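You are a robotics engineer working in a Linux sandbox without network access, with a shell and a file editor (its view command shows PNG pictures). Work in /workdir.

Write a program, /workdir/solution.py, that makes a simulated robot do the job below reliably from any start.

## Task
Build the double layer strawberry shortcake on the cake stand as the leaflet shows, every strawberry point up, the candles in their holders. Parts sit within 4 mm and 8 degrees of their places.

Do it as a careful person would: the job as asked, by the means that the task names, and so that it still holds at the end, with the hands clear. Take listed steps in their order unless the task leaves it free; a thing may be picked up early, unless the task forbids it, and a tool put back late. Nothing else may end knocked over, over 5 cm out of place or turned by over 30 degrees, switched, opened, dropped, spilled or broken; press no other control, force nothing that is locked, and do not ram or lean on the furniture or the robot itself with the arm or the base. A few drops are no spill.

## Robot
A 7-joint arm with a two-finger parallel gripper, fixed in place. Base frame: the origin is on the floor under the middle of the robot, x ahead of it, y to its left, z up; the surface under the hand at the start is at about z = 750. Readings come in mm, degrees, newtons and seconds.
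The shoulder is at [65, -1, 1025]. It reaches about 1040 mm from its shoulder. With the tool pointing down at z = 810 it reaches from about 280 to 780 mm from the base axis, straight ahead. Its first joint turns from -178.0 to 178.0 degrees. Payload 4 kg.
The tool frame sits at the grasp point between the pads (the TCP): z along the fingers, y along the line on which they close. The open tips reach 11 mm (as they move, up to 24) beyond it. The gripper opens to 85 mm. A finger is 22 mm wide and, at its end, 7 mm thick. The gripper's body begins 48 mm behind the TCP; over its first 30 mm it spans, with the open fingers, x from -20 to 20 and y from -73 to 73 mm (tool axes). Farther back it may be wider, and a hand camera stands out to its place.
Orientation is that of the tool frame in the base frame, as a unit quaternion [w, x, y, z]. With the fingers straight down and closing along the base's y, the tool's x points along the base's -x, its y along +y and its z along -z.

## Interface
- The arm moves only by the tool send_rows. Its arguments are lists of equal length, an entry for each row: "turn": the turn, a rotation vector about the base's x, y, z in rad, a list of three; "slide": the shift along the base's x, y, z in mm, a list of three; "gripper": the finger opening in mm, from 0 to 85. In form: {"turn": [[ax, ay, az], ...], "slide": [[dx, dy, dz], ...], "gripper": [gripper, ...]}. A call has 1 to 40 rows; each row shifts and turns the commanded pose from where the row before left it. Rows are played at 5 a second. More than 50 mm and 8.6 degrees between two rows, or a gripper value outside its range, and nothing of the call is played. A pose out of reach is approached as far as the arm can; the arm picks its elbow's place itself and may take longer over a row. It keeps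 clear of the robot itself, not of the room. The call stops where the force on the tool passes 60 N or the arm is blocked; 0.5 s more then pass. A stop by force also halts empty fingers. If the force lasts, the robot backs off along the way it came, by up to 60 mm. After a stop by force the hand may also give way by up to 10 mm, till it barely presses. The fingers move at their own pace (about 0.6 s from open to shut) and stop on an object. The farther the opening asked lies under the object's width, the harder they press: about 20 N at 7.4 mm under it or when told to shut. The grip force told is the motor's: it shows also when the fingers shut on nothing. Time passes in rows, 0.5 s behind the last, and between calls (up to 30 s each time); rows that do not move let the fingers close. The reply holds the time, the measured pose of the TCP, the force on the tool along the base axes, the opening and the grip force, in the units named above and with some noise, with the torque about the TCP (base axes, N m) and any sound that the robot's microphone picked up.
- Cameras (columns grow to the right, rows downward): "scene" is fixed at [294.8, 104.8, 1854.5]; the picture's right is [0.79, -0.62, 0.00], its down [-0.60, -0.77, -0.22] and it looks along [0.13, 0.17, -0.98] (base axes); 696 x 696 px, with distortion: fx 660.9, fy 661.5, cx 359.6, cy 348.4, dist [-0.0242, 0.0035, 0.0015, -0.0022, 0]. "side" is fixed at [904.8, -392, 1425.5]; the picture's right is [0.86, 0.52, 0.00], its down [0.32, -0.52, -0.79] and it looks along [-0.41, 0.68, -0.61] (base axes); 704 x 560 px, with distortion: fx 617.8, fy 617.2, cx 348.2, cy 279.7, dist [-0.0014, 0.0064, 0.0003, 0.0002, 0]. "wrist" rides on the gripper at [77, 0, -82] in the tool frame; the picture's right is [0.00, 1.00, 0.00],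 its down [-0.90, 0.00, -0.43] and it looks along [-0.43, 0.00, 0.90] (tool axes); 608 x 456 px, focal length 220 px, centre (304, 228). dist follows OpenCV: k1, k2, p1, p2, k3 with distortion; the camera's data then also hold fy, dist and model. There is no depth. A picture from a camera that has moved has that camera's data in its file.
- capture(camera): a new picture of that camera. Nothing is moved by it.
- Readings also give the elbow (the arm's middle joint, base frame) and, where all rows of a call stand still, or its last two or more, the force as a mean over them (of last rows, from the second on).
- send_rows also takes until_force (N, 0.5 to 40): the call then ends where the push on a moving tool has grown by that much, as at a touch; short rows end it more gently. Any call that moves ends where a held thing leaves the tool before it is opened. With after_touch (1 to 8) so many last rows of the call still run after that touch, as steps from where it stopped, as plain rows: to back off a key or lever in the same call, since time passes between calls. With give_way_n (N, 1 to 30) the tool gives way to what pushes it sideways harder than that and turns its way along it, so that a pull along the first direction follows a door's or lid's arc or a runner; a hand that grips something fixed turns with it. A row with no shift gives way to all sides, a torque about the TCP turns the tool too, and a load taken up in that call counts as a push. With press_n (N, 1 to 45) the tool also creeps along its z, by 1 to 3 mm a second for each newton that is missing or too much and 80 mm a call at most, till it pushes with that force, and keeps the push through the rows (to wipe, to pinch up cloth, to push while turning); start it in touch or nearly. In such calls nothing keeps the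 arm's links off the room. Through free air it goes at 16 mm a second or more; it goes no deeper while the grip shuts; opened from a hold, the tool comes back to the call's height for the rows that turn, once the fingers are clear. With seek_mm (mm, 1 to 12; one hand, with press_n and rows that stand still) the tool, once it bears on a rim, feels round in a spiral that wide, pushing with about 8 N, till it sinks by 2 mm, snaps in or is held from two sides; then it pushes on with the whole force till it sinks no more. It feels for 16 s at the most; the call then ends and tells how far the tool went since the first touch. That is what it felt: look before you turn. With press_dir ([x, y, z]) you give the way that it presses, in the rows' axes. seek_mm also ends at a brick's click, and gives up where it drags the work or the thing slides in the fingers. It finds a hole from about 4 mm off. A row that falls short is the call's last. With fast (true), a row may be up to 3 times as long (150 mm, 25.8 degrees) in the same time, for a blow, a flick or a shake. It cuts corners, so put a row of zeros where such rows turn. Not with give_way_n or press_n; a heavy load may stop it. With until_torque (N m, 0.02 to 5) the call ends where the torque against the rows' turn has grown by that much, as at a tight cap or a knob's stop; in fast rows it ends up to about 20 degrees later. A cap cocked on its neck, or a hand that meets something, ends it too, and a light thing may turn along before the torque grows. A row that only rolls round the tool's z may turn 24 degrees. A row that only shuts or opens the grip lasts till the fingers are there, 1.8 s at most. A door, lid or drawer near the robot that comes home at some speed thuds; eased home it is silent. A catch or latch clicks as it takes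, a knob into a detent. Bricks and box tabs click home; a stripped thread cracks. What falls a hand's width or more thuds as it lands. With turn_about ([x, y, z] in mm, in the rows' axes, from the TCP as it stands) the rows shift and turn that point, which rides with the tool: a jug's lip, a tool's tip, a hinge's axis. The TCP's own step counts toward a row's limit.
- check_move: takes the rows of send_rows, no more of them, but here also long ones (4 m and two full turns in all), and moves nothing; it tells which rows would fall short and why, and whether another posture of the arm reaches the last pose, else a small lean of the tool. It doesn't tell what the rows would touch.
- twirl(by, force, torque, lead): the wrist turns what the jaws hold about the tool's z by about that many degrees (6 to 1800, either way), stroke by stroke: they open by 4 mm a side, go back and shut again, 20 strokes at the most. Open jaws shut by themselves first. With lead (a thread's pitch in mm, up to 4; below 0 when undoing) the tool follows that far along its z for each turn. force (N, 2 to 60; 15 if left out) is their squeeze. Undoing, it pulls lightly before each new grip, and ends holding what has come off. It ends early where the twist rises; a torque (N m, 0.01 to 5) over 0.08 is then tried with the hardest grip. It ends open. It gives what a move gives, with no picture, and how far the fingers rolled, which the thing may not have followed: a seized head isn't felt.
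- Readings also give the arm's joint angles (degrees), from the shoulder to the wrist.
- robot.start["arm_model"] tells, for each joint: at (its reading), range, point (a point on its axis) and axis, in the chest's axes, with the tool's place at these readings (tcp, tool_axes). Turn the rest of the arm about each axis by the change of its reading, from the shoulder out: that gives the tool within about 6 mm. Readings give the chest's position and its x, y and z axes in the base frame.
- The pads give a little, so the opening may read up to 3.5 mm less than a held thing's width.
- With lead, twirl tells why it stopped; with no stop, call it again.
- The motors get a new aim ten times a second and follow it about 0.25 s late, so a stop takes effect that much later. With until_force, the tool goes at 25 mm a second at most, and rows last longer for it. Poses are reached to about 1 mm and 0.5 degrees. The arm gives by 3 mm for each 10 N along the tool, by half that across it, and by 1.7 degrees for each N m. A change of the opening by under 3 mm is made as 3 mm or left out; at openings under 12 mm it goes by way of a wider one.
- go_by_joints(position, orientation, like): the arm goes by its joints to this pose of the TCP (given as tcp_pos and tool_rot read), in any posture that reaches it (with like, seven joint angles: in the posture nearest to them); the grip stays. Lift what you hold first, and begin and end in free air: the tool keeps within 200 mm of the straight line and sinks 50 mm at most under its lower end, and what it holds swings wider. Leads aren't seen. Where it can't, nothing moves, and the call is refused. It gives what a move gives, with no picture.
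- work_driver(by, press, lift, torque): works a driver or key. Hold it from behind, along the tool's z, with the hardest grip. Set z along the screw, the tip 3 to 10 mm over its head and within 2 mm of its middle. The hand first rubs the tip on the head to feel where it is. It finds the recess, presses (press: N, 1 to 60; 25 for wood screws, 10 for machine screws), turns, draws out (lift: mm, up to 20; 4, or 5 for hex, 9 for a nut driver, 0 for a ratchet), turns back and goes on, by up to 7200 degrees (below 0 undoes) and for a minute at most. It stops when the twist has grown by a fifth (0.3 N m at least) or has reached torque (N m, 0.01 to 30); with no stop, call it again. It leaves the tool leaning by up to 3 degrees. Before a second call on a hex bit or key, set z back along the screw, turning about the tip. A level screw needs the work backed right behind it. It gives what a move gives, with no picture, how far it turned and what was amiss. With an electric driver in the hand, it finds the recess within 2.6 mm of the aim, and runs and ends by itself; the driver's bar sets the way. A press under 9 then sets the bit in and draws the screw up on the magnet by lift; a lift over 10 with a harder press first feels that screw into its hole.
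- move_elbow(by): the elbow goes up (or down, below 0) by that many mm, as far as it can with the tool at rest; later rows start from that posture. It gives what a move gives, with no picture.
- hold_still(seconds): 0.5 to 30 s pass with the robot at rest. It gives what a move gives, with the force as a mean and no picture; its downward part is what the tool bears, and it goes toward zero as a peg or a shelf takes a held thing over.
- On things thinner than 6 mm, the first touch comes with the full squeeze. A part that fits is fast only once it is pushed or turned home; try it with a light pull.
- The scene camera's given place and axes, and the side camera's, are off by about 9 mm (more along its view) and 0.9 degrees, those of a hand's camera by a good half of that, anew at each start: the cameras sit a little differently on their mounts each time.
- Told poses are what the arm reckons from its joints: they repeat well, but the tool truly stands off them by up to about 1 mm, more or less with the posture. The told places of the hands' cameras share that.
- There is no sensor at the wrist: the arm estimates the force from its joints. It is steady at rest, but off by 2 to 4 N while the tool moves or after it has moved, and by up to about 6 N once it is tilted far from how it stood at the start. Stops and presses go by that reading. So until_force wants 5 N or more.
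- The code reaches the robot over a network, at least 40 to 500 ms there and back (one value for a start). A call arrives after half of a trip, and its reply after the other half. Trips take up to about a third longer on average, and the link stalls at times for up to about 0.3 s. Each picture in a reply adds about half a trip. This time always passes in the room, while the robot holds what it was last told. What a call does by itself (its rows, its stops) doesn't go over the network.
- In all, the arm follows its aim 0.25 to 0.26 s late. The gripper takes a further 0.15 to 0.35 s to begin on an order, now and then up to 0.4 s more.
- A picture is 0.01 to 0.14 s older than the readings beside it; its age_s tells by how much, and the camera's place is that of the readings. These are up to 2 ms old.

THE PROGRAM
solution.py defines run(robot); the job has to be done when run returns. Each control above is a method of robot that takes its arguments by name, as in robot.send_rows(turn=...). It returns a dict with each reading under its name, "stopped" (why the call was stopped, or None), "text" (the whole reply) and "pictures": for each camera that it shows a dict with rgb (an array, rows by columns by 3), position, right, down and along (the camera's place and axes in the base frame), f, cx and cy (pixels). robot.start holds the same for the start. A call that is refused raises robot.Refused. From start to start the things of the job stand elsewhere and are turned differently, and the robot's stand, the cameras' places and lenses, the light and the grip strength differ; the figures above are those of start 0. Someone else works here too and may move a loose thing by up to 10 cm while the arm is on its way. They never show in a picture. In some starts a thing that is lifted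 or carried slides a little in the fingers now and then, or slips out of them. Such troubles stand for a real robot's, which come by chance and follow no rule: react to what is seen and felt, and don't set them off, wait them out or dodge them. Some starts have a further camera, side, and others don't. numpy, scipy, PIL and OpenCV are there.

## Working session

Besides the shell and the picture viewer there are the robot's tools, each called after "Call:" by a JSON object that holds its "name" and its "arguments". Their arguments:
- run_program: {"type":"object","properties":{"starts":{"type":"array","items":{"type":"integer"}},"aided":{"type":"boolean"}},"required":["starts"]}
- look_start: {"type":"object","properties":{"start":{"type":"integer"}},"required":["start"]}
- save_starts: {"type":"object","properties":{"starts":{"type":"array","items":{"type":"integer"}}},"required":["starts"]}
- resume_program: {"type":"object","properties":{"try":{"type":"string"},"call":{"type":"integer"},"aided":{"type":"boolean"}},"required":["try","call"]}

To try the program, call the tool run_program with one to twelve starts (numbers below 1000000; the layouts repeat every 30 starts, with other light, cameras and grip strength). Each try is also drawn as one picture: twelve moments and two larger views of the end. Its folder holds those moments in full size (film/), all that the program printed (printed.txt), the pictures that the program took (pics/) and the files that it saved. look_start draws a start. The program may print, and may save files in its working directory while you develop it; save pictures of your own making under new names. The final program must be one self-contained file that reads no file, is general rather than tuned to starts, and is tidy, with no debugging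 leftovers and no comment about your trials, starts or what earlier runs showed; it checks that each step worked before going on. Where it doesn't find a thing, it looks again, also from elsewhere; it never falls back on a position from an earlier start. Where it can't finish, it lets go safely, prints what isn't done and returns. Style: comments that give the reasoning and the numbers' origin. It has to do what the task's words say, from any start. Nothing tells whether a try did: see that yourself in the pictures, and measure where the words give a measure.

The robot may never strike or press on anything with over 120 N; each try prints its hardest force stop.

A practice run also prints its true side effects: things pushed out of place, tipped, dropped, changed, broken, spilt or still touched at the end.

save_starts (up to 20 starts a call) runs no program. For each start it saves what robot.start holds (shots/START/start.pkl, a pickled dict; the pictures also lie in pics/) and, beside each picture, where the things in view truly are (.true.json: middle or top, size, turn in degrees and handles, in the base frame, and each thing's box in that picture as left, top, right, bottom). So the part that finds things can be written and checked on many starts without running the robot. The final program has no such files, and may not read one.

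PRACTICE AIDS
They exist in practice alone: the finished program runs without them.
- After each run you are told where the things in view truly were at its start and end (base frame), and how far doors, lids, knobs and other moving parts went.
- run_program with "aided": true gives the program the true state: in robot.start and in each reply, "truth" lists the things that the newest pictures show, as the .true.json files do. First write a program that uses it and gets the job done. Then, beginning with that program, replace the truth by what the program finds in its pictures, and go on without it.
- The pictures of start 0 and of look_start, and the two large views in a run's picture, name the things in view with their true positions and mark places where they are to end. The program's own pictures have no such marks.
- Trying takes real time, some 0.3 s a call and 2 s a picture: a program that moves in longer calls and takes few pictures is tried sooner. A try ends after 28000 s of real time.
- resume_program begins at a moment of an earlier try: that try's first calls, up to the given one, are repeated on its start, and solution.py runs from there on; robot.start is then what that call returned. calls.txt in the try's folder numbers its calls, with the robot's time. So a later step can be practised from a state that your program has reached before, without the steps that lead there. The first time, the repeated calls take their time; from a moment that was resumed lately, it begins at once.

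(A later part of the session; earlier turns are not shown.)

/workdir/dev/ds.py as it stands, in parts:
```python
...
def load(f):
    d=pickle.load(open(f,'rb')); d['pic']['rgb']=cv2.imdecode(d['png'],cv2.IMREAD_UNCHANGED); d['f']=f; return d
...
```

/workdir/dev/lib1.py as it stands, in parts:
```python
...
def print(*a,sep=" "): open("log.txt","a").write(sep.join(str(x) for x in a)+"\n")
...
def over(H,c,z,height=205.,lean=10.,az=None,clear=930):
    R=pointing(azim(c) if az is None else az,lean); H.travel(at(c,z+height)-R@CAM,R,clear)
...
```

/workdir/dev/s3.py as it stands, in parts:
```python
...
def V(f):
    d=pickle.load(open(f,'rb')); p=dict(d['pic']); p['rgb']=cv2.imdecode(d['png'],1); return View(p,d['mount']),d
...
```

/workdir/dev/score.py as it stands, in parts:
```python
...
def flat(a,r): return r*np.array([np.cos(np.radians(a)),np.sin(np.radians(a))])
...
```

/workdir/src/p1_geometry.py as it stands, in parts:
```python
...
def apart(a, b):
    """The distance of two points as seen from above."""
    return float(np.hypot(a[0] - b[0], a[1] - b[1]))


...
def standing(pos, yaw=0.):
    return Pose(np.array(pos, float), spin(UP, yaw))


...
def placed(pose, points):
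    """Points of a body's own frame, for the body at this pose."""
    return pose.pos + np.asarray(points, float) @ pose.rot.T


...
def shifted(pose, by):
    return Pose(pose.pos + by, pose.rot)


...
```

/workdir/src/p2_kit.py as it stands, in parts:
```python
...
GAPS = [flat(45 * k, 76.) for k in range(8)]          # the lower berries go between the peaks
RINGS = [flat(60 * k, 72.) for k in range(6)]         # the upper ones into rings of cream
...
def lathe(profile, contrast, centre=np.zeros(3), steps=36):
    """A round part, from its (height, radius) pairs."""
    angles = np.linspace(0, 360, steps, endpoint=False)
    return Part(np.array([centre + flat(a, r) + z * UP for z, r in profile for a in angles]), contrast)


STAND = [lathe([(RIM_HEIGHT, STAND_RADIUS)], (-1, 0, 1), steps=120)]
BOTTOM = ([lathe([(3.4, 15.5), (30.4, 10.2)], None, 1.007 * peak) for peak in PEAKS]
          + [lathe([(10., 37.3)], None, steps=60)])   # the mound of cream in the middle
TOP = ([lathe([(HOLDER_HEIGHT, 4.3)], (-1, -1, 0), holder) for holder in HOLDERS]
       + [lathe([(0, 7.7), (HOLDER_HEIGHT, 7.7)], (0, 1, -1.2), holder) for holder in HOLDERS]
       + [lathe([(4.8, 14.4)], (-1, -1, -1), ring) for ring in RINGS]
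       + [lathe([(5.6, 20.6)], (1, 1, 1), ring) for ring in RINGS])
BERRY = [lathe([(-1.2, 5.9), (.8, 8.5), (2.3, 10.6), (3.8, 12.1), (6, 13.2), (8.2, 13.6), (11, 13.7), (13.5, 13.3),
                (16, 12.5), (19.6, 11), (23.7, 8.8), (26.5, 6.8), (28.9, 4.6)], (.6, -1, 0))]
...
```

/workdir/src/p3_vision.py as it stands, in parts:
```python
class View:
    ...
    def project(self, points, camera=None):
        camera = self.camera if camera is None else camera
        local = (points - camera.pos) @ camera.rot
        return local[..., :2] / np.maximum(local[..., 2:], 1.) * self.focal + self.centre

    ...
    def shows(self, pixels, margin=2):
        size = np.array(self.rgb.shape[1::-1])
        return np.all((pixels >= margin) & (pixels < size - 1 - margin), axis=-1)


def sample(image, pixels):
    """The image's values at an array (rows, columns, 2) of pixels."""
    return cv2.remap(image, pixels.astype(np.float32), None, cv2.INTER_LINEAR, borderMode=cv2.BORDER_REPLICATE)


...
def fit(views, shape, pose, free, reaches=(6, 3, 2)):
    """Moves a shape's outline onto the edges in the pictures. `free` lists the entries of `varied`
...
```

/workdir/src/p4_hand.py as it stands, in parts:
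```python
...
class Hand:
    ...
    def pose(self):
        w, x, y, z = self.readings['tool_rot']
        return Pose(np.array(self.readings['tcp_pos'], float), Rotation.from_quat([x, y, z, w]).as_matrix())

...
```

```bash
cd /workdir; cat > dev/moved.py <<'EOF'
import pickle,glob,sys,numpy as np
from multiprocessing import Pool
def one(r):
    last={}; out=[]
    for f in sorted(glob.glob(r+'/[0-9]*.pkl')):
        try: d=pickle.load(open(f,'rb'))
        except Exception: continue
        if not isinstance(d,dict): continue
        for t in d.get('truth') or []:
            n=t['name']; c=np.array(t['centre'],float)
            if 'straw' in n or 'candle' in n: continue
            if n in last and np.linalg.norm(c-last[n][0])>8 and abs(c[2]-last[n][0][2])<2.5 : out.append(f"{n}:{np.linalg.norm(c-last[n][0]):.0f}mm/{t['yaw']-last[n][2]:.0f}d {last[n][1]}->{f.split('/')[-1][:-4]}")
            last[n]=(c,f.split('/')[-1][:3],t['yaw'])
    return r[5:]+' '+'; '.join(out) if out else None
with Pool(8) as p: print('\n'.join(x for x in p.map(one,sorted(sys.argv[1:])) if x))
EOF
python dev/moved.py runs/04[5-9]_* runs/05*_* runs/06*_* | cut -c1-220; cat runs/054_start7/printed.txt | head; python - <<'EOF'
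import pickle,glob
d=pickle.load(open(sorted(glob.glob('/workdir/runs/054_start7/001*.pkl'))[0],'rb'))
for t in d['truth']: print(t['name'],t['centre'],t.get('yaw'))
EOF
```

```text
054_start1 bottom sponge layer:284mm/-2d 011->012_find_layer; bottom sponge layer:10mm/-7d 012->013_find_layer; top sponge layer:48mm/9d 048->049_find_layer
054_start13 bottom sponge layer:9mm/-5d 012->013_find_layer
054_start18 bottom sponge layer:8mm/-6d 012->013_find_layer
054_start4 top sponge layer:35mm/-23d 048->049_find_layer
054_start5 bottom sponge layer:283mm/-2d 011->012_find_layer; bottom sponge layer:10mm/-7d 012->013_find_layer; top sponge layer:71mm/-15d 044->045_find_layer
054_start8 bottom sponge layer:8mm/-6d 012->013_find_layer
056_start1 top sponge layer:8mm/0d 018->019_find_layer
056_start11 top sponge layer:20mm/0d 015->016_see; top sponge layer:19mm/0d 016->017_see; top sponge layer:20mm/0d 017->018_see; top sponge layer:21mm/0d 018->019_see; top sponge layer:21mm/1d 019->020_see; top sponge la
056_start13 top sponge layer:20mm/0d 015->016_see; top sponge layer:20mm/0d 016->017_see; top sponge layer:20mm/0d 017->018_see; top sponge layer:20mm/-1d 018->019_see; top sponge layer:20mm/1d 019->020_see; top sponge l
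056_start18 top sponge layer:19mm/0d 015->016_see; top sponge layer:20mm/0d 016->017_see; top sponge layer:20mm/0d 017->018_see; top sponge layer:19mm/0d 018->019_see; top sponge layer:19mm/0d 019->020_see; top sponge la
056_start3 top sponge layer:19mm/0d 015->016_see; top sponge layer:19mm/0d 016->017_see; top sponge layer:20mm/0d 017->018_see; top sponge layer:20mm/0d 018->019_see; top sponge layer:21mm/0d 019->020_see; top sponge lay
056_start4 top sponge layer:20mm/0d 015->016_see; top sponge layer:20mm/0d 016->017_see; top sponge layer:20mm/0d 017->018_see; top sponge layer:19mm/0d 018->019_see; top sponge layer:19mm/0d 019->020_see; top sponge lay
056_start5 top sponge layer:19mm/0d 015->016_see; top sponge layer:18mm/0d 016->017_see; top sponge layer:19mm/0d 017->018_see; top sponge layer:20mm/0d 018->019_see; top sponge layer:21mm/0d 019->020_see; top sponge lay
056_start8 top sponge layer:21mm/0d 015->016_see; top sponge layer:20mm/0d 016->017_see; top sponge layer:19mm/0d 017->018_see; top sponge layer:19mm/0d 018->019_see; top sponge layer:21mm/0d 019->020_see; top sponge lay
060_start1 bottom sponge layer:284mm/-2d 011->012_find_layer
060_start11 top sponge layer:36mm/4d 014->015_exp2
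060_start17 top sponge layer:9mm/-7d 017->018_exp2
060_start5 bottom sponge layer:283mm/-2d 011->012_find_layer
060_start7 cake stand:63mm/1d 001->002_calibrate_camera
061_start1 bottom sponge layer:284mm/-3d 011->012_find_layer
061_start17 cake stand:60mm/0d 001->002_calibrate_camera
061_start8 cake stand:56mm/-1d 001->002_calibrate_camera
062_start11 cake stand:62mm/-1d 001->002_calibrate_camera
062_start5 bottom sponge layer:283mm/-2d 011->012_find_layer
064_start11 cake stand:53mm/2d 001->002_calibrate_camera
The cake is built.
cake stand [570.0, 347.0, 777.0] -45.0
bottom sponge layer [387.0, 567.0, 825.0] -35.0
top sponge layer [788.0, 163.0, 816.0] -35.0
hulled strawberry [320.0, 332.0, 777.0] -45.0
hulled strawberry [342.0, 404.0, 777.0] 2.0
hulled strawberry [267.0, 380.0, 777.0] 49.0
hulled strawberry [290.0, 455.0, 777.0] 96.0
hulled strawberry [219.0, 435.0, 777.0] 143.0
hulled strawberry [236.0, 502.0, 777.0] -170.0
hulled strawberry [171.0, 488.0, 777.0] -123.0
hulled strawberry [552.0, 97.0, 777.0] -76.0
hulled strawberry [622.0, 115.0, 777.0] -29.0
hulled strawberry [606.0, 49.0, 777.0] 18.0
hulled strawberry [671.0, 63.0, 777.0] 65.0
hulled strawberry [655.0, -4.0, 777.0] 112.0
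hulled strawberry [726.0, 16.0, 777.0] 159.0
```

```bash
cd /workdir; cat > dev/moved2.py <<'EOF'
import pickle,glob,sys,numpy as np
from multiprocessing import Pool
def one(r):
    known=[]; out=[]; n=0
    for f in sorted(glob.glob(r+'/[0-9]*.pkl')):
        try: d=pickle.load(open(f,'rb'))
        except Exception: continue
        if not isinstance(d,dict): continue
        n+=1
        for t in d.get('truth') or []:
            c=np.array(t['centre'],float)
            if 'straw' in t['name'] and c[2]<790:
                if all(np.linalg.norm(c-k)>6 for k in known):
                    known.append(c)
                    if len(known)>14 or t['tilt']>5: out.append(f"{c} tilt {t['tilt']} at {f.split('/')[-1][:-4]}")
    return r[5:]+f' ({n}) '+'; '.join(out) if out else None
with Pool(8) as p: print('\n'.join(x for x in p.map(one,sorted(sys.argv[1:])) if x))
EOF
python dev/moved2.py runs/0[3-6]*_* | cut -c1-220; ls -d runs/0[3-6]*_* | wc -l; grep -l "RAISE" runs/0[45]*/log.txt | while read f; do echo $f $(grep RAISE $f | cut -c1-100 | sort | uniq -c | tr '\n' ' '); done | cut -c1-330
```

```text
044_start3 (71) [243. 450. 774.] tilt 115 at 067_put_on_tin
96
runs/042_start3/log.txt 1 RAISE place_bottom Trouble('the bottom layer could not be centred on the stand')
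runs/044_start3/log.txt 1 RAISE fill Trouble('a place is out of reach') 9 RAISE place_berry Dropped('there was no berry between the fingers') 1 RAISE recover_berry Trouble('a place is out of reach')
runs/052_start3/log.txt 1 RAISE fill Trouble('a place is out of reach') 1 RAISE place_berry Dropped('the berry cannot be taken from above') 1 RAISE put_on_tin Trouble('a place is out of reach') 1 RAISE recover_berry Trouble('a place is out of reach')
runs/054_start1/log.txt 1 RAISE place_berry Dropped('the berry is no longer where it was')
runs/054_start11/log.txt 1 RAISE place_bottom Trouble('the bottom layer could not be drawn onto the stand')
runs/054_start13/log.txt 1 RAISE place_berry Dropped('the berry is no longer where it was')
runs/054_start18/log.txt 2 RAISE place_berry Dropped('the berry is not in the fingers')
runs/054_start2/log.txt 1 RAISE place_berry Dropped('there was no berry between the fingers')
runs/054_start3/log.txt 1 RAISE place_berry Dropped('what was held slipped out of the fingers')
runs/054_start4/log.txt 1 RAISE place_berry Dropped('the berry is no longer where it was')
runs/054_start5/log.txt 1 RAISE place_berry Dropped('the berry is no longer where it was')
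runs/054_start8/log.txt 1 RAISE place_berry Dropped('the berry is no longer where it was')
```

```bash
cd /workdir; cat > dev/shares.py <<'EOF'
import re,sys,glob,collections,numpy as np
S=collections.defaultdict(list); M=collections.defaultdict(list)
for r in sys.argv[1:]:
    for m in re.finditer(r'fit (\S+) (\S+) \[.*?\] moved \[(.*?)\].*? share (\S+)',open(r+'/log.txt').read()):
        S[m[1],m[2]].append(float(m[4])); M[m[1],m[2]].append(np.hypot(*list(map(float,m[3].split()))[:2]))
for k in sorted(S): print(k,len(S[k]),'share',np.quantile(S[k],[0,.02,.1,.5,1]).round(2),'moved',np.quantile(M[k],[.5,.9,.98,1]).round(1))
EOF
python dev/shares.py runs/054_*; cat dev/m5.py; cat dev/s3.py | head -20
```

```text
('check_berries', 'BERRY') 228 share [0.77 0.81 0.84 0.89 0.95] moved [0.9 1.8 2.8 3.2]
('check_berries', 'BOTTOM') 12 share [0.45 0.45 0.45 0.52 0.6 ] moved [0.3 0.4 0.4 0.4]
('check_berries', 'TOP') 22 share [0.4  0.4  0.42 0.52 0.63] moved [0.6 1.5 2.3 2.3]
('draw_bottom', 'BOTTOM') 15 share [0.22 0.22 0.23 0.33 0.37] moved [0.5 0.7 0.8 0.9]
('feel_candle', 'CANDLE') 2 share [0.72 0.72 0.72 0.74 0.77] moved [0.1 0.1 0.1 0.1]
('feel_candle', 'CANDLE_END') 2 share [0.67 0.67 0.68 0.72 0.77] moved [1.  1.1 1.1 1.1]
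('find_candles', 'CANDLE_TOP') 55 share [0.16 0.16 0.32 0.89 0.97] moved [1.4 4.6 7.6 8.4]
('find_layer', 'BOTTOM') 48 share [0.41 0.42 0.45 0.6  0.67] moved [0.1 0.3 0.4 0.5]
('find_layer', 'TOP') 81 share [0.47 0.48 0.57 0.78 0.83] moved [0.  0.1 0.2 0.6]
('find_stand', 'STAND') 12 share [0.78 0.78 0.8  0.94 0.94] moved [3.  4.6 6.2 6.6]
('insert_candle', 'CANDLE_END') 35 share [0.65 0.65 0.75 0.8  0.87] moved [0.8 1.1 1.3 1.4]
('insert_candle', 'TOP') 35 share [0.28 0.29 0.33 0.39 0.45] moved [0.5 1.3 1.8 2. ]
('pick_berry', 'BERRY') 174 share [0.12 0.15 0.83 0.92 0.96] moved [0.3 0.8 2.2 4.9]
('pick_candle', 'CANDLE_TOP') 33 share [0.84 0.85 0.87 0.9  0.97] moved [0.5 0.8 1.9 2.2]
('pinch_holder', 'TOP') 13 share [0.53 0.53 0.53 0.55 0.57] moved [0.2 0.8 0.9 0.9]
('place_berry', 'BERRY') 336 share [0.4  0.56 0.65 0.76 0.9 ] moved [0.6 1.3 1.9 2.3]
('place_berry', 'BOTTOM') 180 share [0.27 0.29 0.32 0.37 0.45] moved [1.1 1.9 2.4 2.6]
('place_berry', 'TOP') 150 share [0.35 0.36 0.38 0.45 0.62] moved [0.5 1.6 2.2 2.4]
('seated', 'CANDLE_TOP') 66 share [0.8  0.84 0.87 0.93 0.98] moved [0.8 1.5 2.2 2.4]
('shows_held', 'BERRY') 16 share [0.36 0.4  0.54 0.72 0.82] moved [ 1.2  2.4 11.7 15.6]
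import sys,pickle,glob,cv2,numpy as np
run=sys.argv[1]; ns=[int(a) for a in sys.argv[2:]]
ims=[]
for n in ns:
    d=pickle.load(open(glob.glob(f'{run}/{n:03d}_*.pkl')[0],'rb')); im=cv2.imdecode(d['png'],1)[...,::-1]
    ims.append(cv2.resize(im[170:370,204:404],None,fx=2,fy=2,interpolation=cv2.INTER_CUBIC))
while len(ims)%4: ims.append(ims[0]*0)
cv2.imwrite('view/m.png',np.vstack([np.hstack(ims[k:k+4]) for k in range(0,len(ims),4)]))
import sys,pickle,glob
exec(''.join(open(f).read() for f in sorted(glob.glob('/workdir/src/p[0-9]_*.py'))))
np.set_printoptions(precision=1,suppress=True,linewidth=200)
def V(f):
    d=pickle.load(open(f,'rb')); p=dict(d['pic']); p['rgb']=cv2.imdecode(d['png'],1); return View(p,d['mount']),d
if __name__=='__main__':
  for ns,spot in (((59,60,61),(193,458,775)),((64,65,66),(193,458,775)),((69,70,71),(362,574,801))):
    views=[V(glob.glob(f'runs/044_start3/{n:03d}_*.pkl')[0])[0] for n in ns]
    patches=[min(blobs(red_mask(v),25),key=lambda p:apart(v.on_level(p.mean(0),spot[2]),spot)) for v in views]
    middle=crossing(views,patches); print(ns,middle)
    for axis in [UP,-UP]+[flat(a) for a in range(0,360,45)]:
        p,s=fit(views,BERRY,pointed(middle-13*axis,axis),range(5),(5,3,2,2)); print('  ',axis,p.pos,p.rot[:,2]*100,round(s,2))
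```

```bash
cd /workdir; cat > dev/s7.py <<'EOF'
exec(open('dev/s3.py').read().split("if __name__")[0])
import re
from multiprocessing import Pool
def one(r):
    log=open(r+'/log.txt').read(); out=[]; rng=np.random.default_rng(0)
    for blk in log.split('\n#')[1:]:
        m=re.search(r'fit (place_berry|insert_candle|draw_bottom|pinch_holder) (BOTTOM|TOP) \[(.*?)\].*?yaw (\S+)',blk)
        if not m: continue
        n=int(blk.split()[0]); v,d=V(glob.glob(f'{r}/{n:03d}_*.pkl')[0]); pose=standing(list(map(float,m[3].split())),float(m[4])); shape=globals()[m[2]]
        for k in range(3):
            by=flat(rng.uniform(0,360),rng.uniform(15,100)); p,s=fit([v],shape,shifted(pose,by),(0,1,5),(3,2)); out.append((m[1]+m[2],s,np.linalg.norm(by)))
    return out
with Pool(8) as p: R=sum(p.map(one,sys.argv[1:]),[])
for k in sorted({x[0] for x in R}): print(k,np.quantile([x[1] for x in R if x[0]==k],[.5,.9,.99,1]).round(2).tolist(),[(round(x[1],2),round(x[2])) for x in sorted((x for x in R if x[0]==k),key=lambda x:-x[1])[:4]])
EOF
python dev/s7.py runs/054_*
```

```text
draw_bottomBOTTOM [0.26, 0.33, 0.37, 0.37] [(np.float32(0.37), 93), (np.float32(0.36), 93), (np.float32(0.35), 93), (np.float32(0.34), 93)]
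insert_candleTOP [0.23, 0.26, 0.27, 0.27] [(np.float64(0.27), 36), (np.float64(0.27), 64), (np.float64(0.27), 23), (np.float64(0.26), 69)]
pinch_holderTOP [0.22, 0.25, 0.25, 0.26] [(np.float64(0.26), 61), (np.float64(0.25), 94), (np.float64(0.25), 94), (np.float64(0.25), 61)]
place_berryBOTTOM [0.31, 0.35, 0.38, 0.4] [(np.float32(0.4), 51), (np.float32(0.4), 94), (np.float32(0.38), 57), (np.float32(0.38), 97)]
place_berryTOP [0.22, 0.25, 0.27, 0.28] [(np.float64(0.28), 96), (np.float64(0.28), 96), (np.float64(0.27), 52), (np.float64(0.27), 96)]
```

```bash
cd /workdir; cat > dev/s7.py <<'EOF'
exec(open('dev/s3.py').read().split("if __name__")[0])
import re
from multiprocessing import Pool
def one(r):
    log=open(r+'/log.txt').read(); out=[]; rng=np.random.default_rng(0)
    stand=standing(list(map(float,re.findall(r'fit find_stand STAND \[(.*?)\]',log)[-1].split())))
    for blk in log.split('\n#')[1:]:
        m=re.search(r'fit (place_berry|insert_candle|draw_bottom|pinch_holder) (BOTTOM|TOP) \[(.*?)\].*?yaw (\S+)',blk)
        if not m: continue
        n=int(blk.split()[0]); v,d=V(glob.glob(f'{r}/{n:03d}_*.pkl')[0])
        p,s=fit([v],STAND,stand,(0,1),(4,2)); out.append((m[1]+m[2]+' true',float(s),apart(p.pos,stand.pos)))
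        for k in range(3):
            by=flat(rng.uniform(0,360),rng.uniform(15,100)); p,s=fit([v],STAND,shifted(stand,by),(0,1),(4,2)); out.append((m[1]+m[2]+' off',float(s),np.linalg.norm(by)))
    return out
with Pool(8) as p: R=sum(p.map(one,sys.argv[1:]),[])
for k in sorted({x[0] for x in R}): print(k,np.quantile([x[1] for x in R if x[0]==k],[0,.01,.1,.5,.9,.99,1]).round(2).tolist(),np.quantile([x[2] for x in R if x[0]==k],[.5,.9,1]).round(1).tolist())
EOF
python dev/s7.py runs/054_*; python - <<'EOF'
import pickle,glob,cv2,numpy as np
fs=[sorted(glob.glob('/workdir/runs/054_start7/*_'+k+'.pkl'))[j] for k,j in (('draw_bottom',0),('place_berry',2),('place_berry',8),('pinch_holder',0),('place_berry',20),('insert_candle',1))]
ims=[cv2.imdecode(pickle.load(open(f,'rb'))['png'],1)[...,::-1] for f in fs]
cv2.imwrite('/workdir/view/m.png',cv2.resize(np.vstack([np.hstack(ims[:3]),np.hstack(ims[3:])]),None,fx=.75,fy=.75,interpolation=cv2.INTER_AREA))
EOF
```

```text
draw_bottomBOTTOM off [0.07, 0.07, 0.09, 0.17, 0.51, 0.56, 0.56] [37.9, 92.6, 94.5]
draw_bottomBOTTOM true [0.31, 0.32, 0.36, 0.43, 0.55, 0.58, 0.58] [2.0, 2.8, 2.9]
insert_candleTOP off [0.06, 0.07, 0.1, 0.15, 0.22, 0.26, 0.26] [63.6, 80.7, 99.0]
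insert_candleTOP true [0.19, 0.2, 0.3, 0.42, 0.52, 0.53, 0.54] [0.5, 0.9, 2.3]
pinch_holderTOP off [0.01, 0.02, 0.03, 0.06, 0.11, 0.21, 0.22] [93.5, 94.1, 94.1]
pinch_holderTOP true [0.36, 0.36, 0.38, 0.41, 0.41, 0.42, 0.42] [1.4, 1.8, 2.0]
place_berryBOTTOM off [0.03, 0.04, 0.07, 0.12, 0.18, 0.25, 0.3] [68.0, 96.4, 99.6]
place_berryBOTTOM true [0.5, 0.5, 0.53, 0.57, 0.62, 0.64, 0.64] [0.9, 1.4, 2.1]
place_berryTOP off [0.05, 0.06, 0.09, 0.14, 0.2, 0.28, 0.38] [59.7, 92.3, 99.6]
place_berryTOP true [0.44, 0.46, 0.47, 0.49, 0.51, 0.53, 0.54] [0.7, 1.4, 2.0]
```

View /workdir/view/m.png

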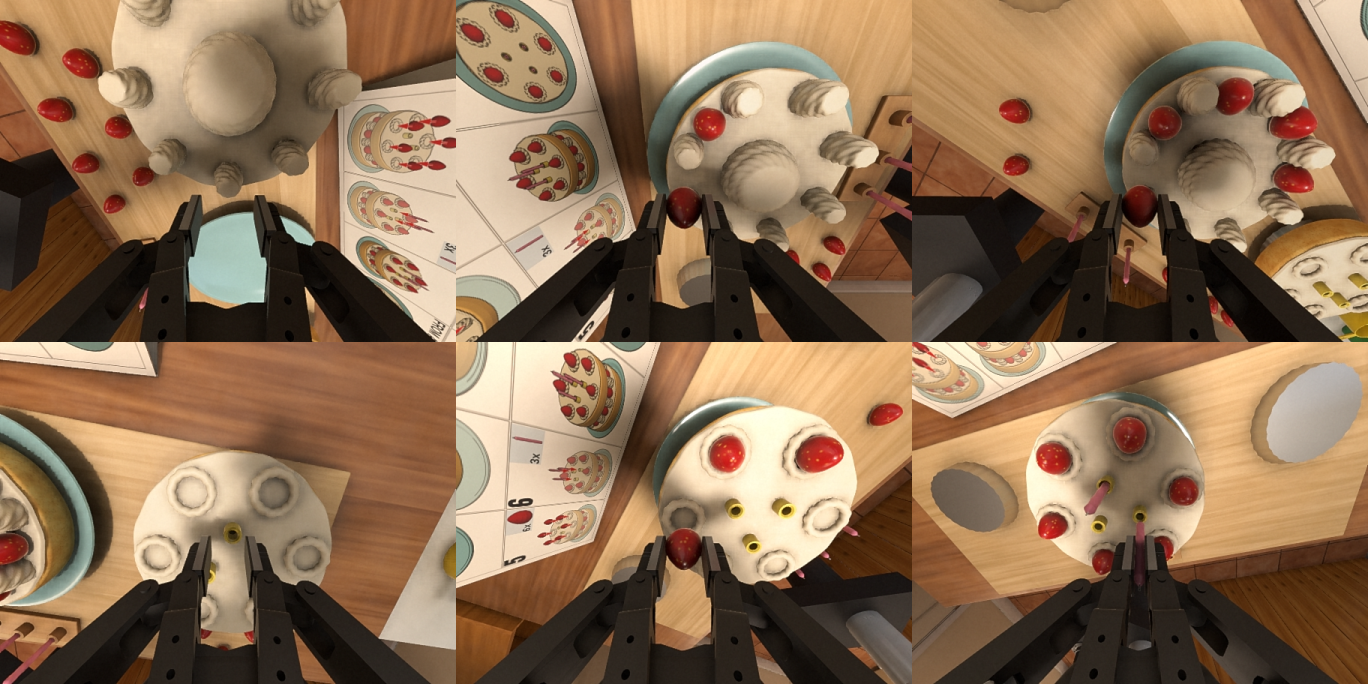

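```bash
cd /workdir; cat > dev/s7.py <<'EOF'
exec(open('dev/s3.py').read().split("if __name__")[0])
import re
from multiprocessing import Pool
def cream(v,pose,ri=88,ro=108):
    ring=np.array([[placed(pose,flat(a,r)) for a in range(0,360,5)] for r in (ri,ro)])
    px=v.project(ring); ok=v.shows(px).all(axis=0); L=sample(v.log,px)
    seen=ok&(sample(v.rgb,px).max(axis=2).min(axis=0)>45)
    fall=(L[0]-L[1])[seen]
    return fall
def one(r):
    log=open(r+'/log.txt').read(); out=[]; rng=np.random.default_rng(0)
    for blk in log.split('\n#')[1:]:
        m=re.search(r'fit (place_berry|insert_candle|draw_bottom|pinch_holder) (BOTTOM|TOP) \[(.*?)\].*?yaw (\S+)',blk)
        if not m: continue
        n=int(blk.split()[0]); v,d=V(glob.glob(f'{r}/{n:03d}_*.pkl')[0]); pose=standing(list(map(float,m[3].split())),float(m[4]))
        T=[t for t in d['truth'] if m[2].lower() in t['name']]
        if not T or apart(T[0]['centre'],pose.pos)>5: continue
        for name,c,rad,z in (('w',(1,1,1),96.5,0),('b',(0,0,1),96.5,0),('n',None,96.5,0)):
            F=[lathe([(z,rad)],c,steps=90)]
            p,s=fit([v],F,pose,(0,1),(4,2)); out.append((name+m[1]+m[2]+' true',float(s),apart(p.pos,pose.pos)))
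            for k in range(2):
                by=flat(rng.uniform(0,360),rng.uniform(15,100)); p,s=fit([v],F,shifted(pose,by),(0,1),(4,2)); out.append((name+m[1]+m[2]+' off',float(s),np.linalg.norm(by)))
    return out
with Pool(8) as p: R=sum(p.map(one,sys.argv[1:]),[])
for k in sorted({x[0] for x in R}): print(k,np.quantile([x[1] for x in R if x[0]==k],[0,.01,.1,.5,.9,.99,1]).round(2).tolist(),np.quantile([x[2] for x in R if x[0]==k],[.5,.9,1]).round(1).tolist())
EOF
python dev/s7.py runs/054_* runs/061_*
```

```text
bdraw_bottomBOTTOM off [0.06, 0.07, 0.09, 0.15, 0.21, 0.24, 0.24] [77.0, 92.6, 92.6]
bdraw_bottomBOTTOM true [0.1, 0.1, 0.12, 0.21, 0.31, 0.33, 0.34] [1.1, 2.9, 3.3]
binsert_candleTOP off [0.05, 0.07, 0.12, 0.18, 0.23, 0.29, 0.29] [63.8, 86.1, 94.7]
binsert_candleTOP true [0.25, 0.26, 0.32, 0.41, 0.51, 0.57, 0.58] [0.9, 2.5, 3.2]
bpinch_holderTOP off [0.11, 0.12, 0.14, 0.2, 0.27, 0.28, 0.29] [56.1, 78.2, 82.1]
bpinch_holderTOP true [0.34, 0.34, 0.37, 0.44, 0.5, 0.52, 0.52] [0.7, 1.2, 1.2]
bplace_berryBOTTOM off [0.05, 0.08, 0.12, 0.19, 0.26, 0.31, 0.38] [58.6, 95.1, 99.6]
bplace_berryBOTTOM true [0.25, 0.27, 0.29, 0.34, 0.4, 0.43, 0.46] [1.6, 2.7, 3.3]
bplace_berryTOP off [0.05, 0.07, 0.12, 0.18, 0.24, 0.28, 0.29] [64.8, 87.4, 94.7]
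bplace_berryTOP true [0.27, 0.29, 0.35, 0.42, 0.52, 0.58, 0.61] [0.8, 1.8, 2.7]
ndraw_bottomBOTTOM off [0.05, 0.08, 0.15, 0.21, 0.27, 0.3, 0.31] [69.0, 94.5, 94.5]
ndraw_bottomBOTTOM true [0.18, 0.18, 0.19, 0.29, 0.38, 0.4, 0.41] [0.4, 0.8, 1.1]
ninsert_candleTOP off [0.22, 0.23, 0.28, 0.34, 0.38, 0.41, 0.42] [48.5, 92.6, 99.2]
ninsert_candleTOP true [0.28, 0.28, 0.33, 0.4, 0.49, 0.56, 0.58] [1.6, 2.8, 3.3]
npinch_holderTOP off [0.28, 0.28, 0.31, 0.36, 0.4, 0.42, 0.42] [58.7, 76.7, 99.0]
npinch_holderTOP true [0.38, 0.38, 0.39, 0.42, 0.49, 0.5, 0.5] [0.8, 1.3, 1.4]
nplace_berryBOTTOM off [0.16, 0.17, 0.24, 0.31, 0.37, 0.41, 0.45] [65.5, 93.8, 99.0]
nplace_berryBOTTOM true [0.25, 0.26, 0.32, 0.4, 0.46, 0.52, 0.53] [2.4, 3.4, 3.7]
nplace_berryTOP off [0.14, 0.17, 0.23, 0.32, 0.37, 0.42, 0.45] [63.8, 94.4, 99.2]
nplace_berryTOP true [0.3, 0.32, 0.36, 0.42, 0.53, 0.58, 0.61] [1.0, 1.9, 3.1]
wdraw_bottomBOTTOM off [0.09, 0.1, 0.12, 0.15, 0.19, 0.24, 0.26] [37.9, 37.9, 98.4]
wdraw_bottomBOTTOM true [0.11, 0.11, 0.13, 0.22, 0.3, 0.3, 0.31] [1.2, 2.9, 4.1]
winsert_candleTOP off [0.14, 0.15, 0.21, 0.26, 0.3, 0.34, 0.37] [64.7, 84.9, 89.5]
winsert_candleTOP true [0.25, 0.25, 0.31, 0.38, 0.46, 0.52, 0.54] [1.4, 2.9, 3.6]
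wpinch_holderTOP off [0.15, 0.16, 0.19, 0.25, 0.29, 0.32, 0.33] [54.6, 66.2, 81.4]
wpinch_holderTOP true [0.38, 0.38, 0.38, 0.41, 0.48, 0.49, 0.49] [0.8, 1.3, 1.4]
wplace_berryBOTTOM off [0.08, 0.11, 0.17, 0.24, 0.3, 0.34, 0.36] [62.6, 96.1, 99.6]
wplace_berryBOTTOM true [0.22, 0.23, 0.27, 0.34, 0.4, 0.45, 0.48] [2.5, 3.5, 4.1]
wplace_berryTOP off [0.08, 0.11, 0.16, 0.24, 0.29, 0.32, 0.33] [55.1, 96.9, 99.3]
wplace_berryTOP true [0.28, 0.29, 0.34, 0.4, 0.5, 0.56, 0.57] [0.9, 1.8, 3.2]
```

```bash
cd /workdir; cat > dev/s8.py <<'EOF'
exec(open('dev/s3.py').read().split("if __name__")[0])
import re
from multiprocessing import Pool
def one(r):
    log=open(r+'/log.txt').read(); out=[]; rng=np.random.default_rng(0); o=''
    stand=standing(list(map(float,re.findall(r'fit find_stand STAND \[(.*?)\]',log)[-1].split())))
    for blk in log.split('\n#')[1:]:
        n=int(blk.split()[0])
        m=re.search(r'fit (place_berry|insert_candle|pinch_holder) (TOP) \[(.*?)\].*?yaw (\S+)',blk)
        if m:
            v,d=V(glob.glob(f'{r}/{n:03d}_*.pkl')[0]); pose=standing(list(map(float,m[3].split())),float(m[4]))
            p,s=fit([v],TOP[:6],pose,(0,1),(4,2)); out.append((m[1]+m[2]+' true',float(s),apart(p.pos,pose.pos)))
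            for k in range(3):
                by=flat(rng.uniform(0,360),rng.uniform(15,100)); p,s=fit([v],TOP[:6],shifted(pose,by),(0,1),(4,2)); out.append((m[1]+m[2]+' off',float(s),np.linalg.norm(by)))
        m=re.search(r'fit (find_layer|find_stand|check_berries) (BOTTOM|STAND) \[(.*?)\].*?yaw (\S+)',blk)
        if m and apart(list(map(float,m[3].split())),stand.pos)<30:
            v,d=V(glob.glob(f'{r}/{n:03d}_*.pkl')[0]); T=[t for t in d['truth'] if 'stand' in t['name']]
            p,s=fit([v],STAND,stand,(0,1),(4,2)); o+=f" {m[1][5:6]}{(p.pos-stand.pos)[:2]}{s:.2f}"
            if m[2]=='STAND' and T: o+=f" truth{(T[0]['centre']-stand.pos)[:2]}"
    return out,r[5:]+o
with Pool(8) as p: A=p.map(one,sys.argv[1:])
R=sum((a[0] for a in A),[]); print('\n'.join(a[1] for a in A))
for k in sorted({x[0] for x in R}): print(k,np.quantile([x[1] for x in R if x[0]==k],[0,.01,.1,.5,.9,.99,1]).round(2).tolist(),np.quantile([x[2] for x in R if x[0]==k],[.5,.9,1]).round(1).tolist())
EOF
python dev/s8.py runs/054_* runs/061_*
```

```text
054_start1 s[ 0. -0.]0.94 truth[ 0.2 -0.4] l[-0.   0.2]0.74 l[0.1 0.3]0.79 l[0.2 0.1]0.80 _[0.  0.2]0.91
054_start10 s[0. 0.]0.94 truth[ 0.  -0.6] l[-0.1 -0.1]0.82 l[0.1 0.1]0.87 _[ 0.1 -0.1]0.92
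054_start11 s[-0. -0.]0.80 truth[-2.3 -1. ]
054_start13 s[ 0. -0.]0.93 truth[ 0.5 -0.1] l[ 0.2 -0.3]0.82 l[ 0.3 -0. ]0.88 l[ 0.5 -0.2]0.86 l[ 0.2 -0.2]0.87 l[ 0.3 -0.3]0.87 _[ 0.5 -0.2]0.90
054_start17 s[-0. -0.]0.93 truth[0.2 0.2] l[ 0.3 -0.2]0.82 l[ 0.3 -0. ]0.86 _[-0.1  0.1]0.91 _[ 0.2 -0. ]0.91
054_start18 s[-0.  0.]0.94 truth[-0.4 -0.4] l[-0.1 -0. ]0.72 l[-0.1  0.1]0.75 l[0.1 0.1]0.76 _[-0.2 -0.1]0.89
054_start2 s[0.  0.1]0.94 truth[-0.3  0.8] l[0.1 0.3]0.80 l[0.5 0.5]0.79 l[0.3 0.1]0.80 _[0.  0.2]0.90
054_start3 s[ 0. -0.]0.94 truth[0.3 0.2] l[ 0.1 -0.2]0.83 l[ 0.2 -0. ]0.84 _[0.2 0. ]0.91
054_start4 s[-0.  0.]0.94 truth[-1.4 -0.1] l[ 0.4 -0. ]0.81 l[0.5 0.4]0.87 l[0.1 0. ]0.88 _[-0.2 -0.1]0.92
054_start5 s[-0. -0.]0.79 truth[1.3 1.3] l[0.1 0. ]0.73 l[0.2 0.1]0.79 l[0.4 0. ]0.81 _[ 0.1 -0. ]0.84
054_start7 s[-0.  0.]0.92 truth[0.5 0.4] l[-0.2  0.1]0.83 l[0.  0.1]0.85 l[0.1 0.1]0.86 _[-0.2  0.2]0.89
054_start8 s[ 0. -0.]0.94 truth[-0.1  0.9] l[0.2 0.1]0.78 l[0.3 0.1]0.82 l[0.1 0.1]0.82 _[ 0.1 -0.2]0.91
061_start1 s[0. 0.]0.93 truth[ 0.1 -0.2] l[-0.   0.1]0.73
061_start11 s[-0. -0.]0.75 truth[-2.  -0.9] l[0.2 0. ]0.71
061_start17 s[-0.   0.7]0.86 truth[0.2 0.2] s[-0.  0.]0.93 truth[0.2 0.2] l[ 0.1 -0.4]0.85
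061_start4 s[0. 0.]0.94 truth[-1.3 -0.1] l[ 0.1 -0.2]0.81
061_start5 s[ 0. -0.]0.92 truth[1.1 1.2] l[-0.  -0.3]0.77
061_start8 s[-0.2 -0.8]0.88 truth[0.3 0.4] s[0. 0.]0.92 truth[0.3 0.4] l[-0.1 -0.1]0.81
insert_candleTOP off [0.1, 0.11, 0.14, 0.2, 0.25, 0.28, 0.29] [77.4, 96.9, 97.7]
insert_candleTOP true [0.44, 0.45, 0.49, 0.59, 0.71, 0.73, 0.73] [0.4, 0.7, 1.0]
pinch_holderTOP off [0.1, 0.11, 0.13, 0.17, 0.22, 0.25, 0.25] [37.9, 92.6, 94.5]
pinch_holderTOP true [0.44, 0.44, 0.46, 0.51, 0.55, 0.55, 0.55] [0.4, 0.5, 0.6]
place_berryTOP off [0.06, 0.08, 0.13, 0.19, 0.26, 0.33, 0.39] [64.3, 95.1, 99.6]
place_berryTOP true [0.58, 0.61, 0.65, 0.75, 0.84, 0.87, 0.88] [0.3, 0.7, 1.2]
```

```bash
cd /workdir; for s in 11 5 4; do grep "fit find_layer\|fit find_stand\|mount" runs/061_start$s/log.txt | cut -c1-190 | head -7; done; python dev/score.py runs/054_*
```

```text
    fit find_layer TOP [767.1 180.9 828.6] moved [ 0. -0.  0.] yaw -35.0 tilt 0.0 share 0.70 | vs truth [ 0.1 -0.1  0.6] tilt 0 yaw -35.0
    fit find_stand STAND [549.  365.9 762.6] moved [1.1 2.  0. ] yaw 0.0 tilt 0.0 share 0.75 | vs truth [2.  0.9 0.6] tilt 0
    fit find_layer BOTTOM [364.7 584.6 828.6] moved [ 0.3 -0.   0. ] yaw 10.0 tilt 0.0 share 0.53 | vs truth [1.7 0.6 0.1] tilt 0 yaw -35.0
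  mount [ 6.9  3.8  7.  -0.1 -0.  -0.2] board 762.6 strength 33.0 14 [[452.8847186109448, 199.07116366900894, 771.5999999999999], [417.59304315185653, 234.03851891365636, 771.5999999999999],
    fit find_layer BOTTOM [544.7 365.2 824.8] moved [-0.  -0.1  0. ] yaw 3.3 tilt 0.0 share 0.53 | vs truth [0.7 0.2 0.3] tilt 0 yaw -41.0
    fit find_layer TOP [767.2 180.8 828.6] moved [0.1 0.  0. ] yaw -35.0 tilt 0.0 share 0.72 | vs truth [ 0.2 -0.2  0.6] tilt 0 yaw -35.0
    fit find_layer TOP [542.9 361.4 895.4] moved [-0. -0.  0.] yaw -44.3 tilt 0.0 share 0.50 | vs truth [0.9 0.4 0.4] tilt 0 yaw -44.0
    fit find_layer TOP [757.1 194.1 827.9] moved [-0. -0.  0.] yaw -35.1 tilt 0.0 share 0.76 | vs truth [-0.9 -0.9 -0.1] tilt 0 yaw -35.0
    fit find_stand STAND [537.9 377.8 761.9] moved [-2.  -6.1  0. ] yaw 0.0 tilt 0.0 share 0.92 | vs truth [-1.1 -1.2 -0.1] tilt 0
    fit find_layer BOTTOM [355.4 597.3 827.9] moved [0. 0. 0.] yaw 10.0 tilt 0.0 share 0.62 | vs truth [ 0.4 -0.7 -0.6] tilt 0 yaw -35.0
  mount [ 2.3  3.3 -0.8  0.1 -0.2 -0.3] board 761.9 strength 18.5 14 [[443.33645958129813, 212.49026950579335, 770.9], [408.33737337370513, 247.9635327685831, 770.9], [373.09506794451596, 28
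    fit find_layer BOTTOM [531.9 375.1 824.1] moved [-0.1  0.   0. ] yaw 6.1 tilt 0.0 share 0.67 | vs truth [-0.1 -0.9 -1.4] tilt 1 yaw -39.0
    fit find_layer TOP [757.  194.3 827.9] moved [-0. -0.  0.] yaw -35.1 tilt 0.0 share 0.76 | vs truth [-1.  -0.7 -0.1] tilt 0 yaw -35.0
    fit find_layer TOP [525.5 369.1 894.7] moved [0. 0. 0.] yaw -44.5 tilt 0.0 share 0.79 | vs truth [-0.5 -0.9 -1.3] tilt 0 yaw -45.0
    fit find_layer TOP [767.  181.1 827.8] moved [ 0. -0.  0.] yaw -34.9 tilt 0.0 share 0.81 | vs truth [ 0.   0.1 -0.2] tilt 0 yaw -35.0
    fit find_stand STAND [548.3 365.1 761.8] moved [0.4 1.2 0. ] yaw 0.0 tilt 0.0 share 0.94 | vs truth [ 1.3  0.1 -0.2] tilt 0
    fit find_layer BOTTOM [364.8 585.3 827.8] moved [0. 0. 0.] yaw 10.1 tilt 0.0 share 0.65 | vs truth [ 1.8  1.3 -0.7] tilt 0 yaw -35.0
  mount [ 4.5 -4.  -5.7 -0.8 -0.  -0. ] board 761.8 strength 27.7 14 [[453.5438276735618, 199.04515203108832, 770.8], [417.94662985757185, 234.13088662590658, 770.8], [382.59368228790834, 26
    fit find_layer BOTTOM [542.7 362.6 824. ] moved [-0. -0.  0.] yaw 5.6 tilt 0.0 share 0.64 | vs truth [ 1.7  0.6 -0.5] tilt 0 yaw -39.0
    fit find_layer TOP [767.3 181.  827.8] moved [ 0. -0.  0.] yaw -34.9 tilt 0.0 share 0.81 | vs truth [ 0.3 -0.  -0.2] tilt 0 yaw -35.0
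    fit find_layer TOP [536.6 356.4 894.6] moved [-0.1 -0.   0. ] yaw -44.5 tilt 0.0 share 0.66 | vs truth [-0.4 -0.6 -0.4] tilt 0 yaw -45.0
054_start1 bot (array([1., 1.]), 0.0) top (array([0., 0.]), -1.0, 0) str ['28.4'] nudges 15 raise 1 stop 5
    before 0.8 1.4 0.8 1.4 2.1 1.0 1.9 2.2 | after 2.8 2.0 0.4 1.4 3.0 3.2 4.6 4.5 | upper - 0.8 1.5 2.2 1.7 0.8
054_start10 bot (array([0., 1.]), 1.0) top (array([0., 0.]), 0.0, 0) str ['18.3'] nudges 2 raise 0 stop 0
    before 3.8 2.0 1.8 1.0 2.1 1.0 0.8 2.2 | after 2.8 2.2 1.8 1.0 2.1 1.0 0.8 2.2 | upper - 0.7/1 1.5 2.1 1.6 1.7
054_start11 bot (array([-184.,  219.]), 10.0) top (array([ 220., -184.]), 10.0, 0) str ['33.5'] nudges 0 raise 1 stop 0
    before - - - - - - - - | after - - - - - - - - | upper - - - - - -
054_start13 bot (array([1., 1.]), 0.0) top (array([-2.,  1.]), 1.0, 0) str ['33.6'] nudges 5 raise 1 stop 1
    before 2.8 0.0 1.3 1.0 1.3 1.4 2.1 2.8/2 | after 2.8 0.0 1.3 1.0 1.3 1.0 1.8 2.8 | upper - 2.9 2.2 1.1 0.6 2.1
054_start17 bot (array([0., 0.]), 0.0) top (array([ 0., -1.]), -1.0, 0) str ['32.6'] nudges 13 raise 0 stop 0
    before 2.8 1.0 2.9 2.2 2.1 1.0 0.8 2.0 | after 2.8 1.0 2.9 2.2 2.1 1.0 0.8 2.0 | upper - 2.7 2.6 1.3 0.8 2.0
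054_start18 bot (array([1., 1.]), 0.0) top (array([0., 0.]), 0.0, 0) str ['17.4'] nudges 4 raise 2 stop 0
    before 1.8 0.0 1.5 1.0 2.8 2.0 1.9 2.2 | after 1.8 0.0 1.5 1.0 2.8 2.0 1.9 2.8 | upper - 1.7 1.6 2.7 1.5 0.7
054_start2 bot (array([0., 0.]), 0.0) top (array([ 0., -1.]), 0.0, 0) str ['24.5'] nudges 5 raise 1 stop 0
    before 1.8 1.0 1.0 1.0 0.7 1.0 1.0 1.0 | after 1.8 0.3 1.0 1.0 1.7 1.2 1.0 1.0 | upper - 1.9 2.0 1.3 0.3 1.2
054_start3 bot (array([0., 0.]), 0.0) top (array([-1.,  0.]), 0.0, 0) str ['18.9'] nudges 4 raise 1 stop 3
    before 1.0 0.0 2.1 0.0 0.8 1.4 0.8 2.2 | after 1.0 0.0 2.1 0.0 0.8 1.4 0.8 2.2 | upper - 1.6 1.6 2.1 1.5 1.5
054_start4 bot (array([1., 0.]), 0.0) top (array([-1.,  1.]), 1.0, 0) str ['25.6'] nudges 19 raise 1 stop 1
    before 1.5 2.8 1.5 2.2 2.8 2.2 2.8 1.0 | after 0.4 1.4 1.5 2.2 3.2 6.1 6.0 2.0 | upper - 3.5 2.7 1.9 1.5 0.7
054_start5 bot (array([-1.,  1.]), 0.0) top (array([-2., -1.]), -1.0, 0) str ['17.3'] nudges 17 raise 1 stop 1
    before 2.1 3.2 0.8 2.0 2.1 1.4 1.5 2.0 | after 3.2 2.0 3.0 2.2 1.8 1.0 3.7 4.5 | upper - 3.1 0.8 1.1 2.5 3.4
054_start7 bot (array([0., 1.]), 0.0) top (array([ 0., -1.]), 2.0, 0) str ['30.3'] nudges 20 raise 0 stop 0
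    before 2.8 1.4 0.4 2.2 1.5 2.2 0.4 3.6 | after 2.8 1.4 0.4 2.2 1.3 1.4 0.8 3.6 | upper - 1.5 2.7 3.6 2.4 3.0
054_start8 bot (array([1., 0.]), 0.0) top (array([0., 0.]), 1.0, 0) str ['32.1'] nudges 9 raise 1 stop 1
    before 0.8 0.0 1.3 1.0 0.8 1.4 1.9 1.4 | after 0.8 0.0 1.3 1.4 0.8 2.2 2.5 1.4 | upper - 0.7 0.8 1.1 1.4 0.8
```

```bash
cd /workdir; for s in 10 13 17 7 2 18; do echo $s $(grep "= error" runs/054_start$s/log.txt | awk '{printf "%s ",$3}'); done; grep -A12 "> place_berry" runs/054_start10/log.txt | head -32 | cut -c1-200
```

```text
10 0.38 0.48 0.85 0.32 1.3 1.31 0.62 1.13 2.1 1.73 1.26 0.94 2.33 1.64 0.66 0.87
13 0.72 1.07 0.14 1.6 1.27 0.32 0.37 0.71 2.06 1.05 0.22 0.24 0.91 1.28 0.98
17 2.74 1.36 1.41 1.45 0.7 1.71 0.96 1.32 0.32 0.49 0.88 0.32 1.22 0.74 0.46 1.19
7 1.06 0.64 1.07 0.77 1.39 1.52 0.34 0.37 1.24 0.44 1.12 1.3 1.18 0.56
2 0.4 0.26 0.55 0.91 1.01 1.05 0.26 0.35 0.44 0.5 0.85 1.08 1.12 2.0 0.67
18 0.46 1.59 0.24 0.58 1.02 0.54 0.24 0.21 1.84 2.09 0.23 0.61 0.68 1.09 0.86
> place_berry c44 t133
#14 c46 t139 pick_berry [156.6, 492.3, 853.8] w40.3/0.1 F [2.3, -0.3, 0.6]
    fit pick_berry BERRY [155.8 491.9 763. ] moved [-0.3  0.1  0. ] yaw 0.0 tilt 0.0 share 0.89 | vs truth [-0.2 -0.1  1. ] tilt 0
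  grip take_berry 27.2 -> 27.5/0.1 Fz 0.7
  grip take_berry -1 -> 27.5/0.8 Fz 0.7
  grip take_berry 33.3 -> 33.6/0.0 Fz 0.6
  grip take_berry 27.0 -> 27.2/1.1 Fz 0.8
  grip take_berry -1 -> 27.2/1.2 Fz 0.8
#15 c58 t159 place_berry [631.7, 355.5, 902.2] w27.2/1.2 F [0.5, 0.4, 0.6]
    fit place_berry BERRY [631.8 355.2 871.2] moved [-0.3  0.  -0. ] yaw -42.7 tilt 0.4 share 0.76 | vs truth [-0.2  0.3  1.2] tilt 0
    fit place_berry BOTTOM [555.9 353.4 825.5] moved [ 0.  -0.6  0. ] yaw 0.7 tilt 0.0 share 0.34 | vs truth [-0.1 -0.6  1. ] tilt 0 yaw -44.0
  grip place_berry 37.0 -> 37.1/0.0 Fz 2.2
#16 c64 t168 place_berry [631.6, 354.6, 902.4] w37.1/0.1 F [0.9, 0.2, -1.6]
--
> place_berry c64 t168
#17 c66 t174 pick_berry [221.1, 506.6, 854.0] w40.0/0.1 F [2.2, -1.4, 0.0]
    fit pick_berry BERRY [220.6 505.7 763. ] moved [-0.3 -0.1  0. ] yaw 0.0 tilt 0.0 share 0.93 | vs truth [-0.4 -0.3  1. ] tilt 0
  grip take_berry 27.3 -> 27.5/1.4 Fz 1.4
  grip take_berry -1 -> 27.5/1.2 Fz 1.5
#18 c75 t190 place_berry [609.9, 408.5, 901.6] w27.5/0.6 F [0.1, -0.1, 0.2]
    fit place_berry BERRY [609.9 408.2 871.1] moved [0.7 0.1 0. ] yaw -31.9 tilt 0.4 share 0.70 | vs truth [-0.1  0.3  1.1] tilt 0
    fit place_berry BOTTOM [556.6 354.2 825.5] moved [0.7 0.2 0. ] yaw 0.6 tilt 0.0 share 0.32 | vs truth [0.6 0.2 1. ] tilt 0 yaw -44.0
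  grip place_berry 37.0 -> 37.8/0.1 Fz 2.1
#19 c83 t201 place_berry [610.4, 408.5, 901.8] w37.8/0.1 F [0.8, 1.2, -0.9]
    fit place_berry BERRY [610.4 407.8 825.5] moved [ 0.6 -0.7  0. ] yaw 0.0 tilt 0.0 share 0.77 | vs truth [-0.6 -0.2  0.5] tilt 0
    fit place_berry BOTTOM [556.6 354.1 825.5] moved [0.7 0.1 0. ] yaw 0.3 tilt 0.0 share 0.32 | vs truth [0.6 0.1 1. ] tilt 0 yaw -44.0
  = error 0.48
--
> place_berry c83 t201
#20 c85 t207 pick_berry [205.2, 438.7, 853.6] w40.3/0.1 F [3.2, 0.2, -0.1]
    fit pick_berry BERRY [205.  438.8 763. ] moved [-0.1 -0.2  0. ] yaw 0.0 tilt 0.0 share 0.92 | vs truth [-0.  -0.2  1. ] tilt 0
  grip take_berry 27.3 -> 28.2/1.2 Fz 3.2
```

```bash
cd /workdir; cat > dev/s9.py <<'EOF'
exec(open('dev/s3.py').read().split("if __name__")[0])
import re
from multiprocessing import Pool
num=lambda s:np.array(list(map(float,s.split())))
def one(r):
    log=open(r+'/log.txt').read(); out=[]; over={}
    stand=standing(num(re.findall(r'fit find_stand STAND \[(.*?)\]',log)[-1]))
    for blk in log.split('\n#')[1:]:
        n=int(blk.split()[0])
        m=re.search(r'fit find_layer (TOP|BOTTOM) \[(.*?)\].*?yaw (\S+)',blk)
        if m: over[m[1]]=standing(num(m[2]),float(m[3]))
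        m=re.search(r'fit place_berry BERRY \[(.*?)\].*?vs truth \[(.*?)\].*\n.*fit place_berry (TOP|BOTTOM) \[(.*?)\].*?yaw (\S+)',blk)
        if not m: continue
        L=over[m[3]]; b=num(m[1]); place=min(GAPS if m[3]=='BOTTOM' else RINGS,key=lambda p:apart(placed(L,p),b))
        F=standing(num(m[4]),float(m[5])); dl=placed(F,place)-placed(L,place)
        v,d=V(glob.glob(f'{r}/{n:03d}_*.pkl')[0]); ds=fit([v],STAND,stand,(0,1),(4,2))[0].pos-stand.pos
        G=fit([v],globals()[m[3]],L,(0,1),(3,2))[0]; dg=G.pos-L.pos
        out.append((r,m[3],'= error' in blk,num(m[2])[:2],dl[:2],ds[:2],dg[:2]))
    return out
with Pool(8) as p: R=sum(p.map(one,sys.argv[1:]),[])
np.set_printoptions(precision=2)
for sh in ('BOTTOM','TOP'):
  for after in (False,True):
    X=[x for x in R if x[1]==sh and x[2]==after and np.abs(x[3]).max()<4]; A=np.array([x[3:] for x in X]); runs=np.array([x[0] for x in X]); B=A.copy()
    for r in set(runs): B[runs==r,0]-=A[runs==r,0].mean(0)
    rms=lambda a:round(float(np.sqrt((a**2).sum(1).mean())),2)
    print(sh,after,len(X),'eb',rms(A[:,0]),'eb-runmean',rms(B[:,0]),'dl',rms(A[:,1]),'ds',rms(A[:,2]),'dg',rms(A[:,3]),'| eb-dl',rms(B[:,0]-A[:,1]),'eb-ds',rms(B[:,0]-A[:,2]),'eb-dg',rms(B[:,0]-A[:,3]),'eb-(dl+ds)/3',rms(B[:,0]-(A[:,1]+A[:,2])/3),'eb-dl/2',rms(B[:,0]-A[:,1]/2))
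EOF
python dev/s9.py runs/054_*
```

```text
BOTTOM False 90 eb 0.86 eb-runmean 0.63 dl 1.25 ds 1.03 dg 1.26 | eb-dl 1.38 eb-ds 1.21 eb-dg 1.39 eb-(dl+ds)/3 0.91 eb-dl/2 0.87
BOTTOM True 90 eb 0.9 eb-runmean 0.64 dl 1.35 ds 1.03 dg 1.25 | eb-dl 1.44 eb-ds 1.18 eb-dg 1.33 eb-(dl+ds)/3 0.93 eb-dl/2 0.88
TOP False 72 eb 1.6 eb-runmean 1.35 dl 1.06 ds 0.92 dg 0.96 | eb-dl 1.58 eb-ds 1.5 eb-dg 1.52 eb-(dl+ds)/3 1.36 eb-dl/2 1.37
TOP True 72 eb 1.68 eb-runmean 1.32 dl 1.0 ds 0.87 dg 0.91 | eb-dl 1.52 eb-ds 1.25 eb-dg 1.47 eb-(dl+ds)/3 1.23 eb-dl/2 1.33
```

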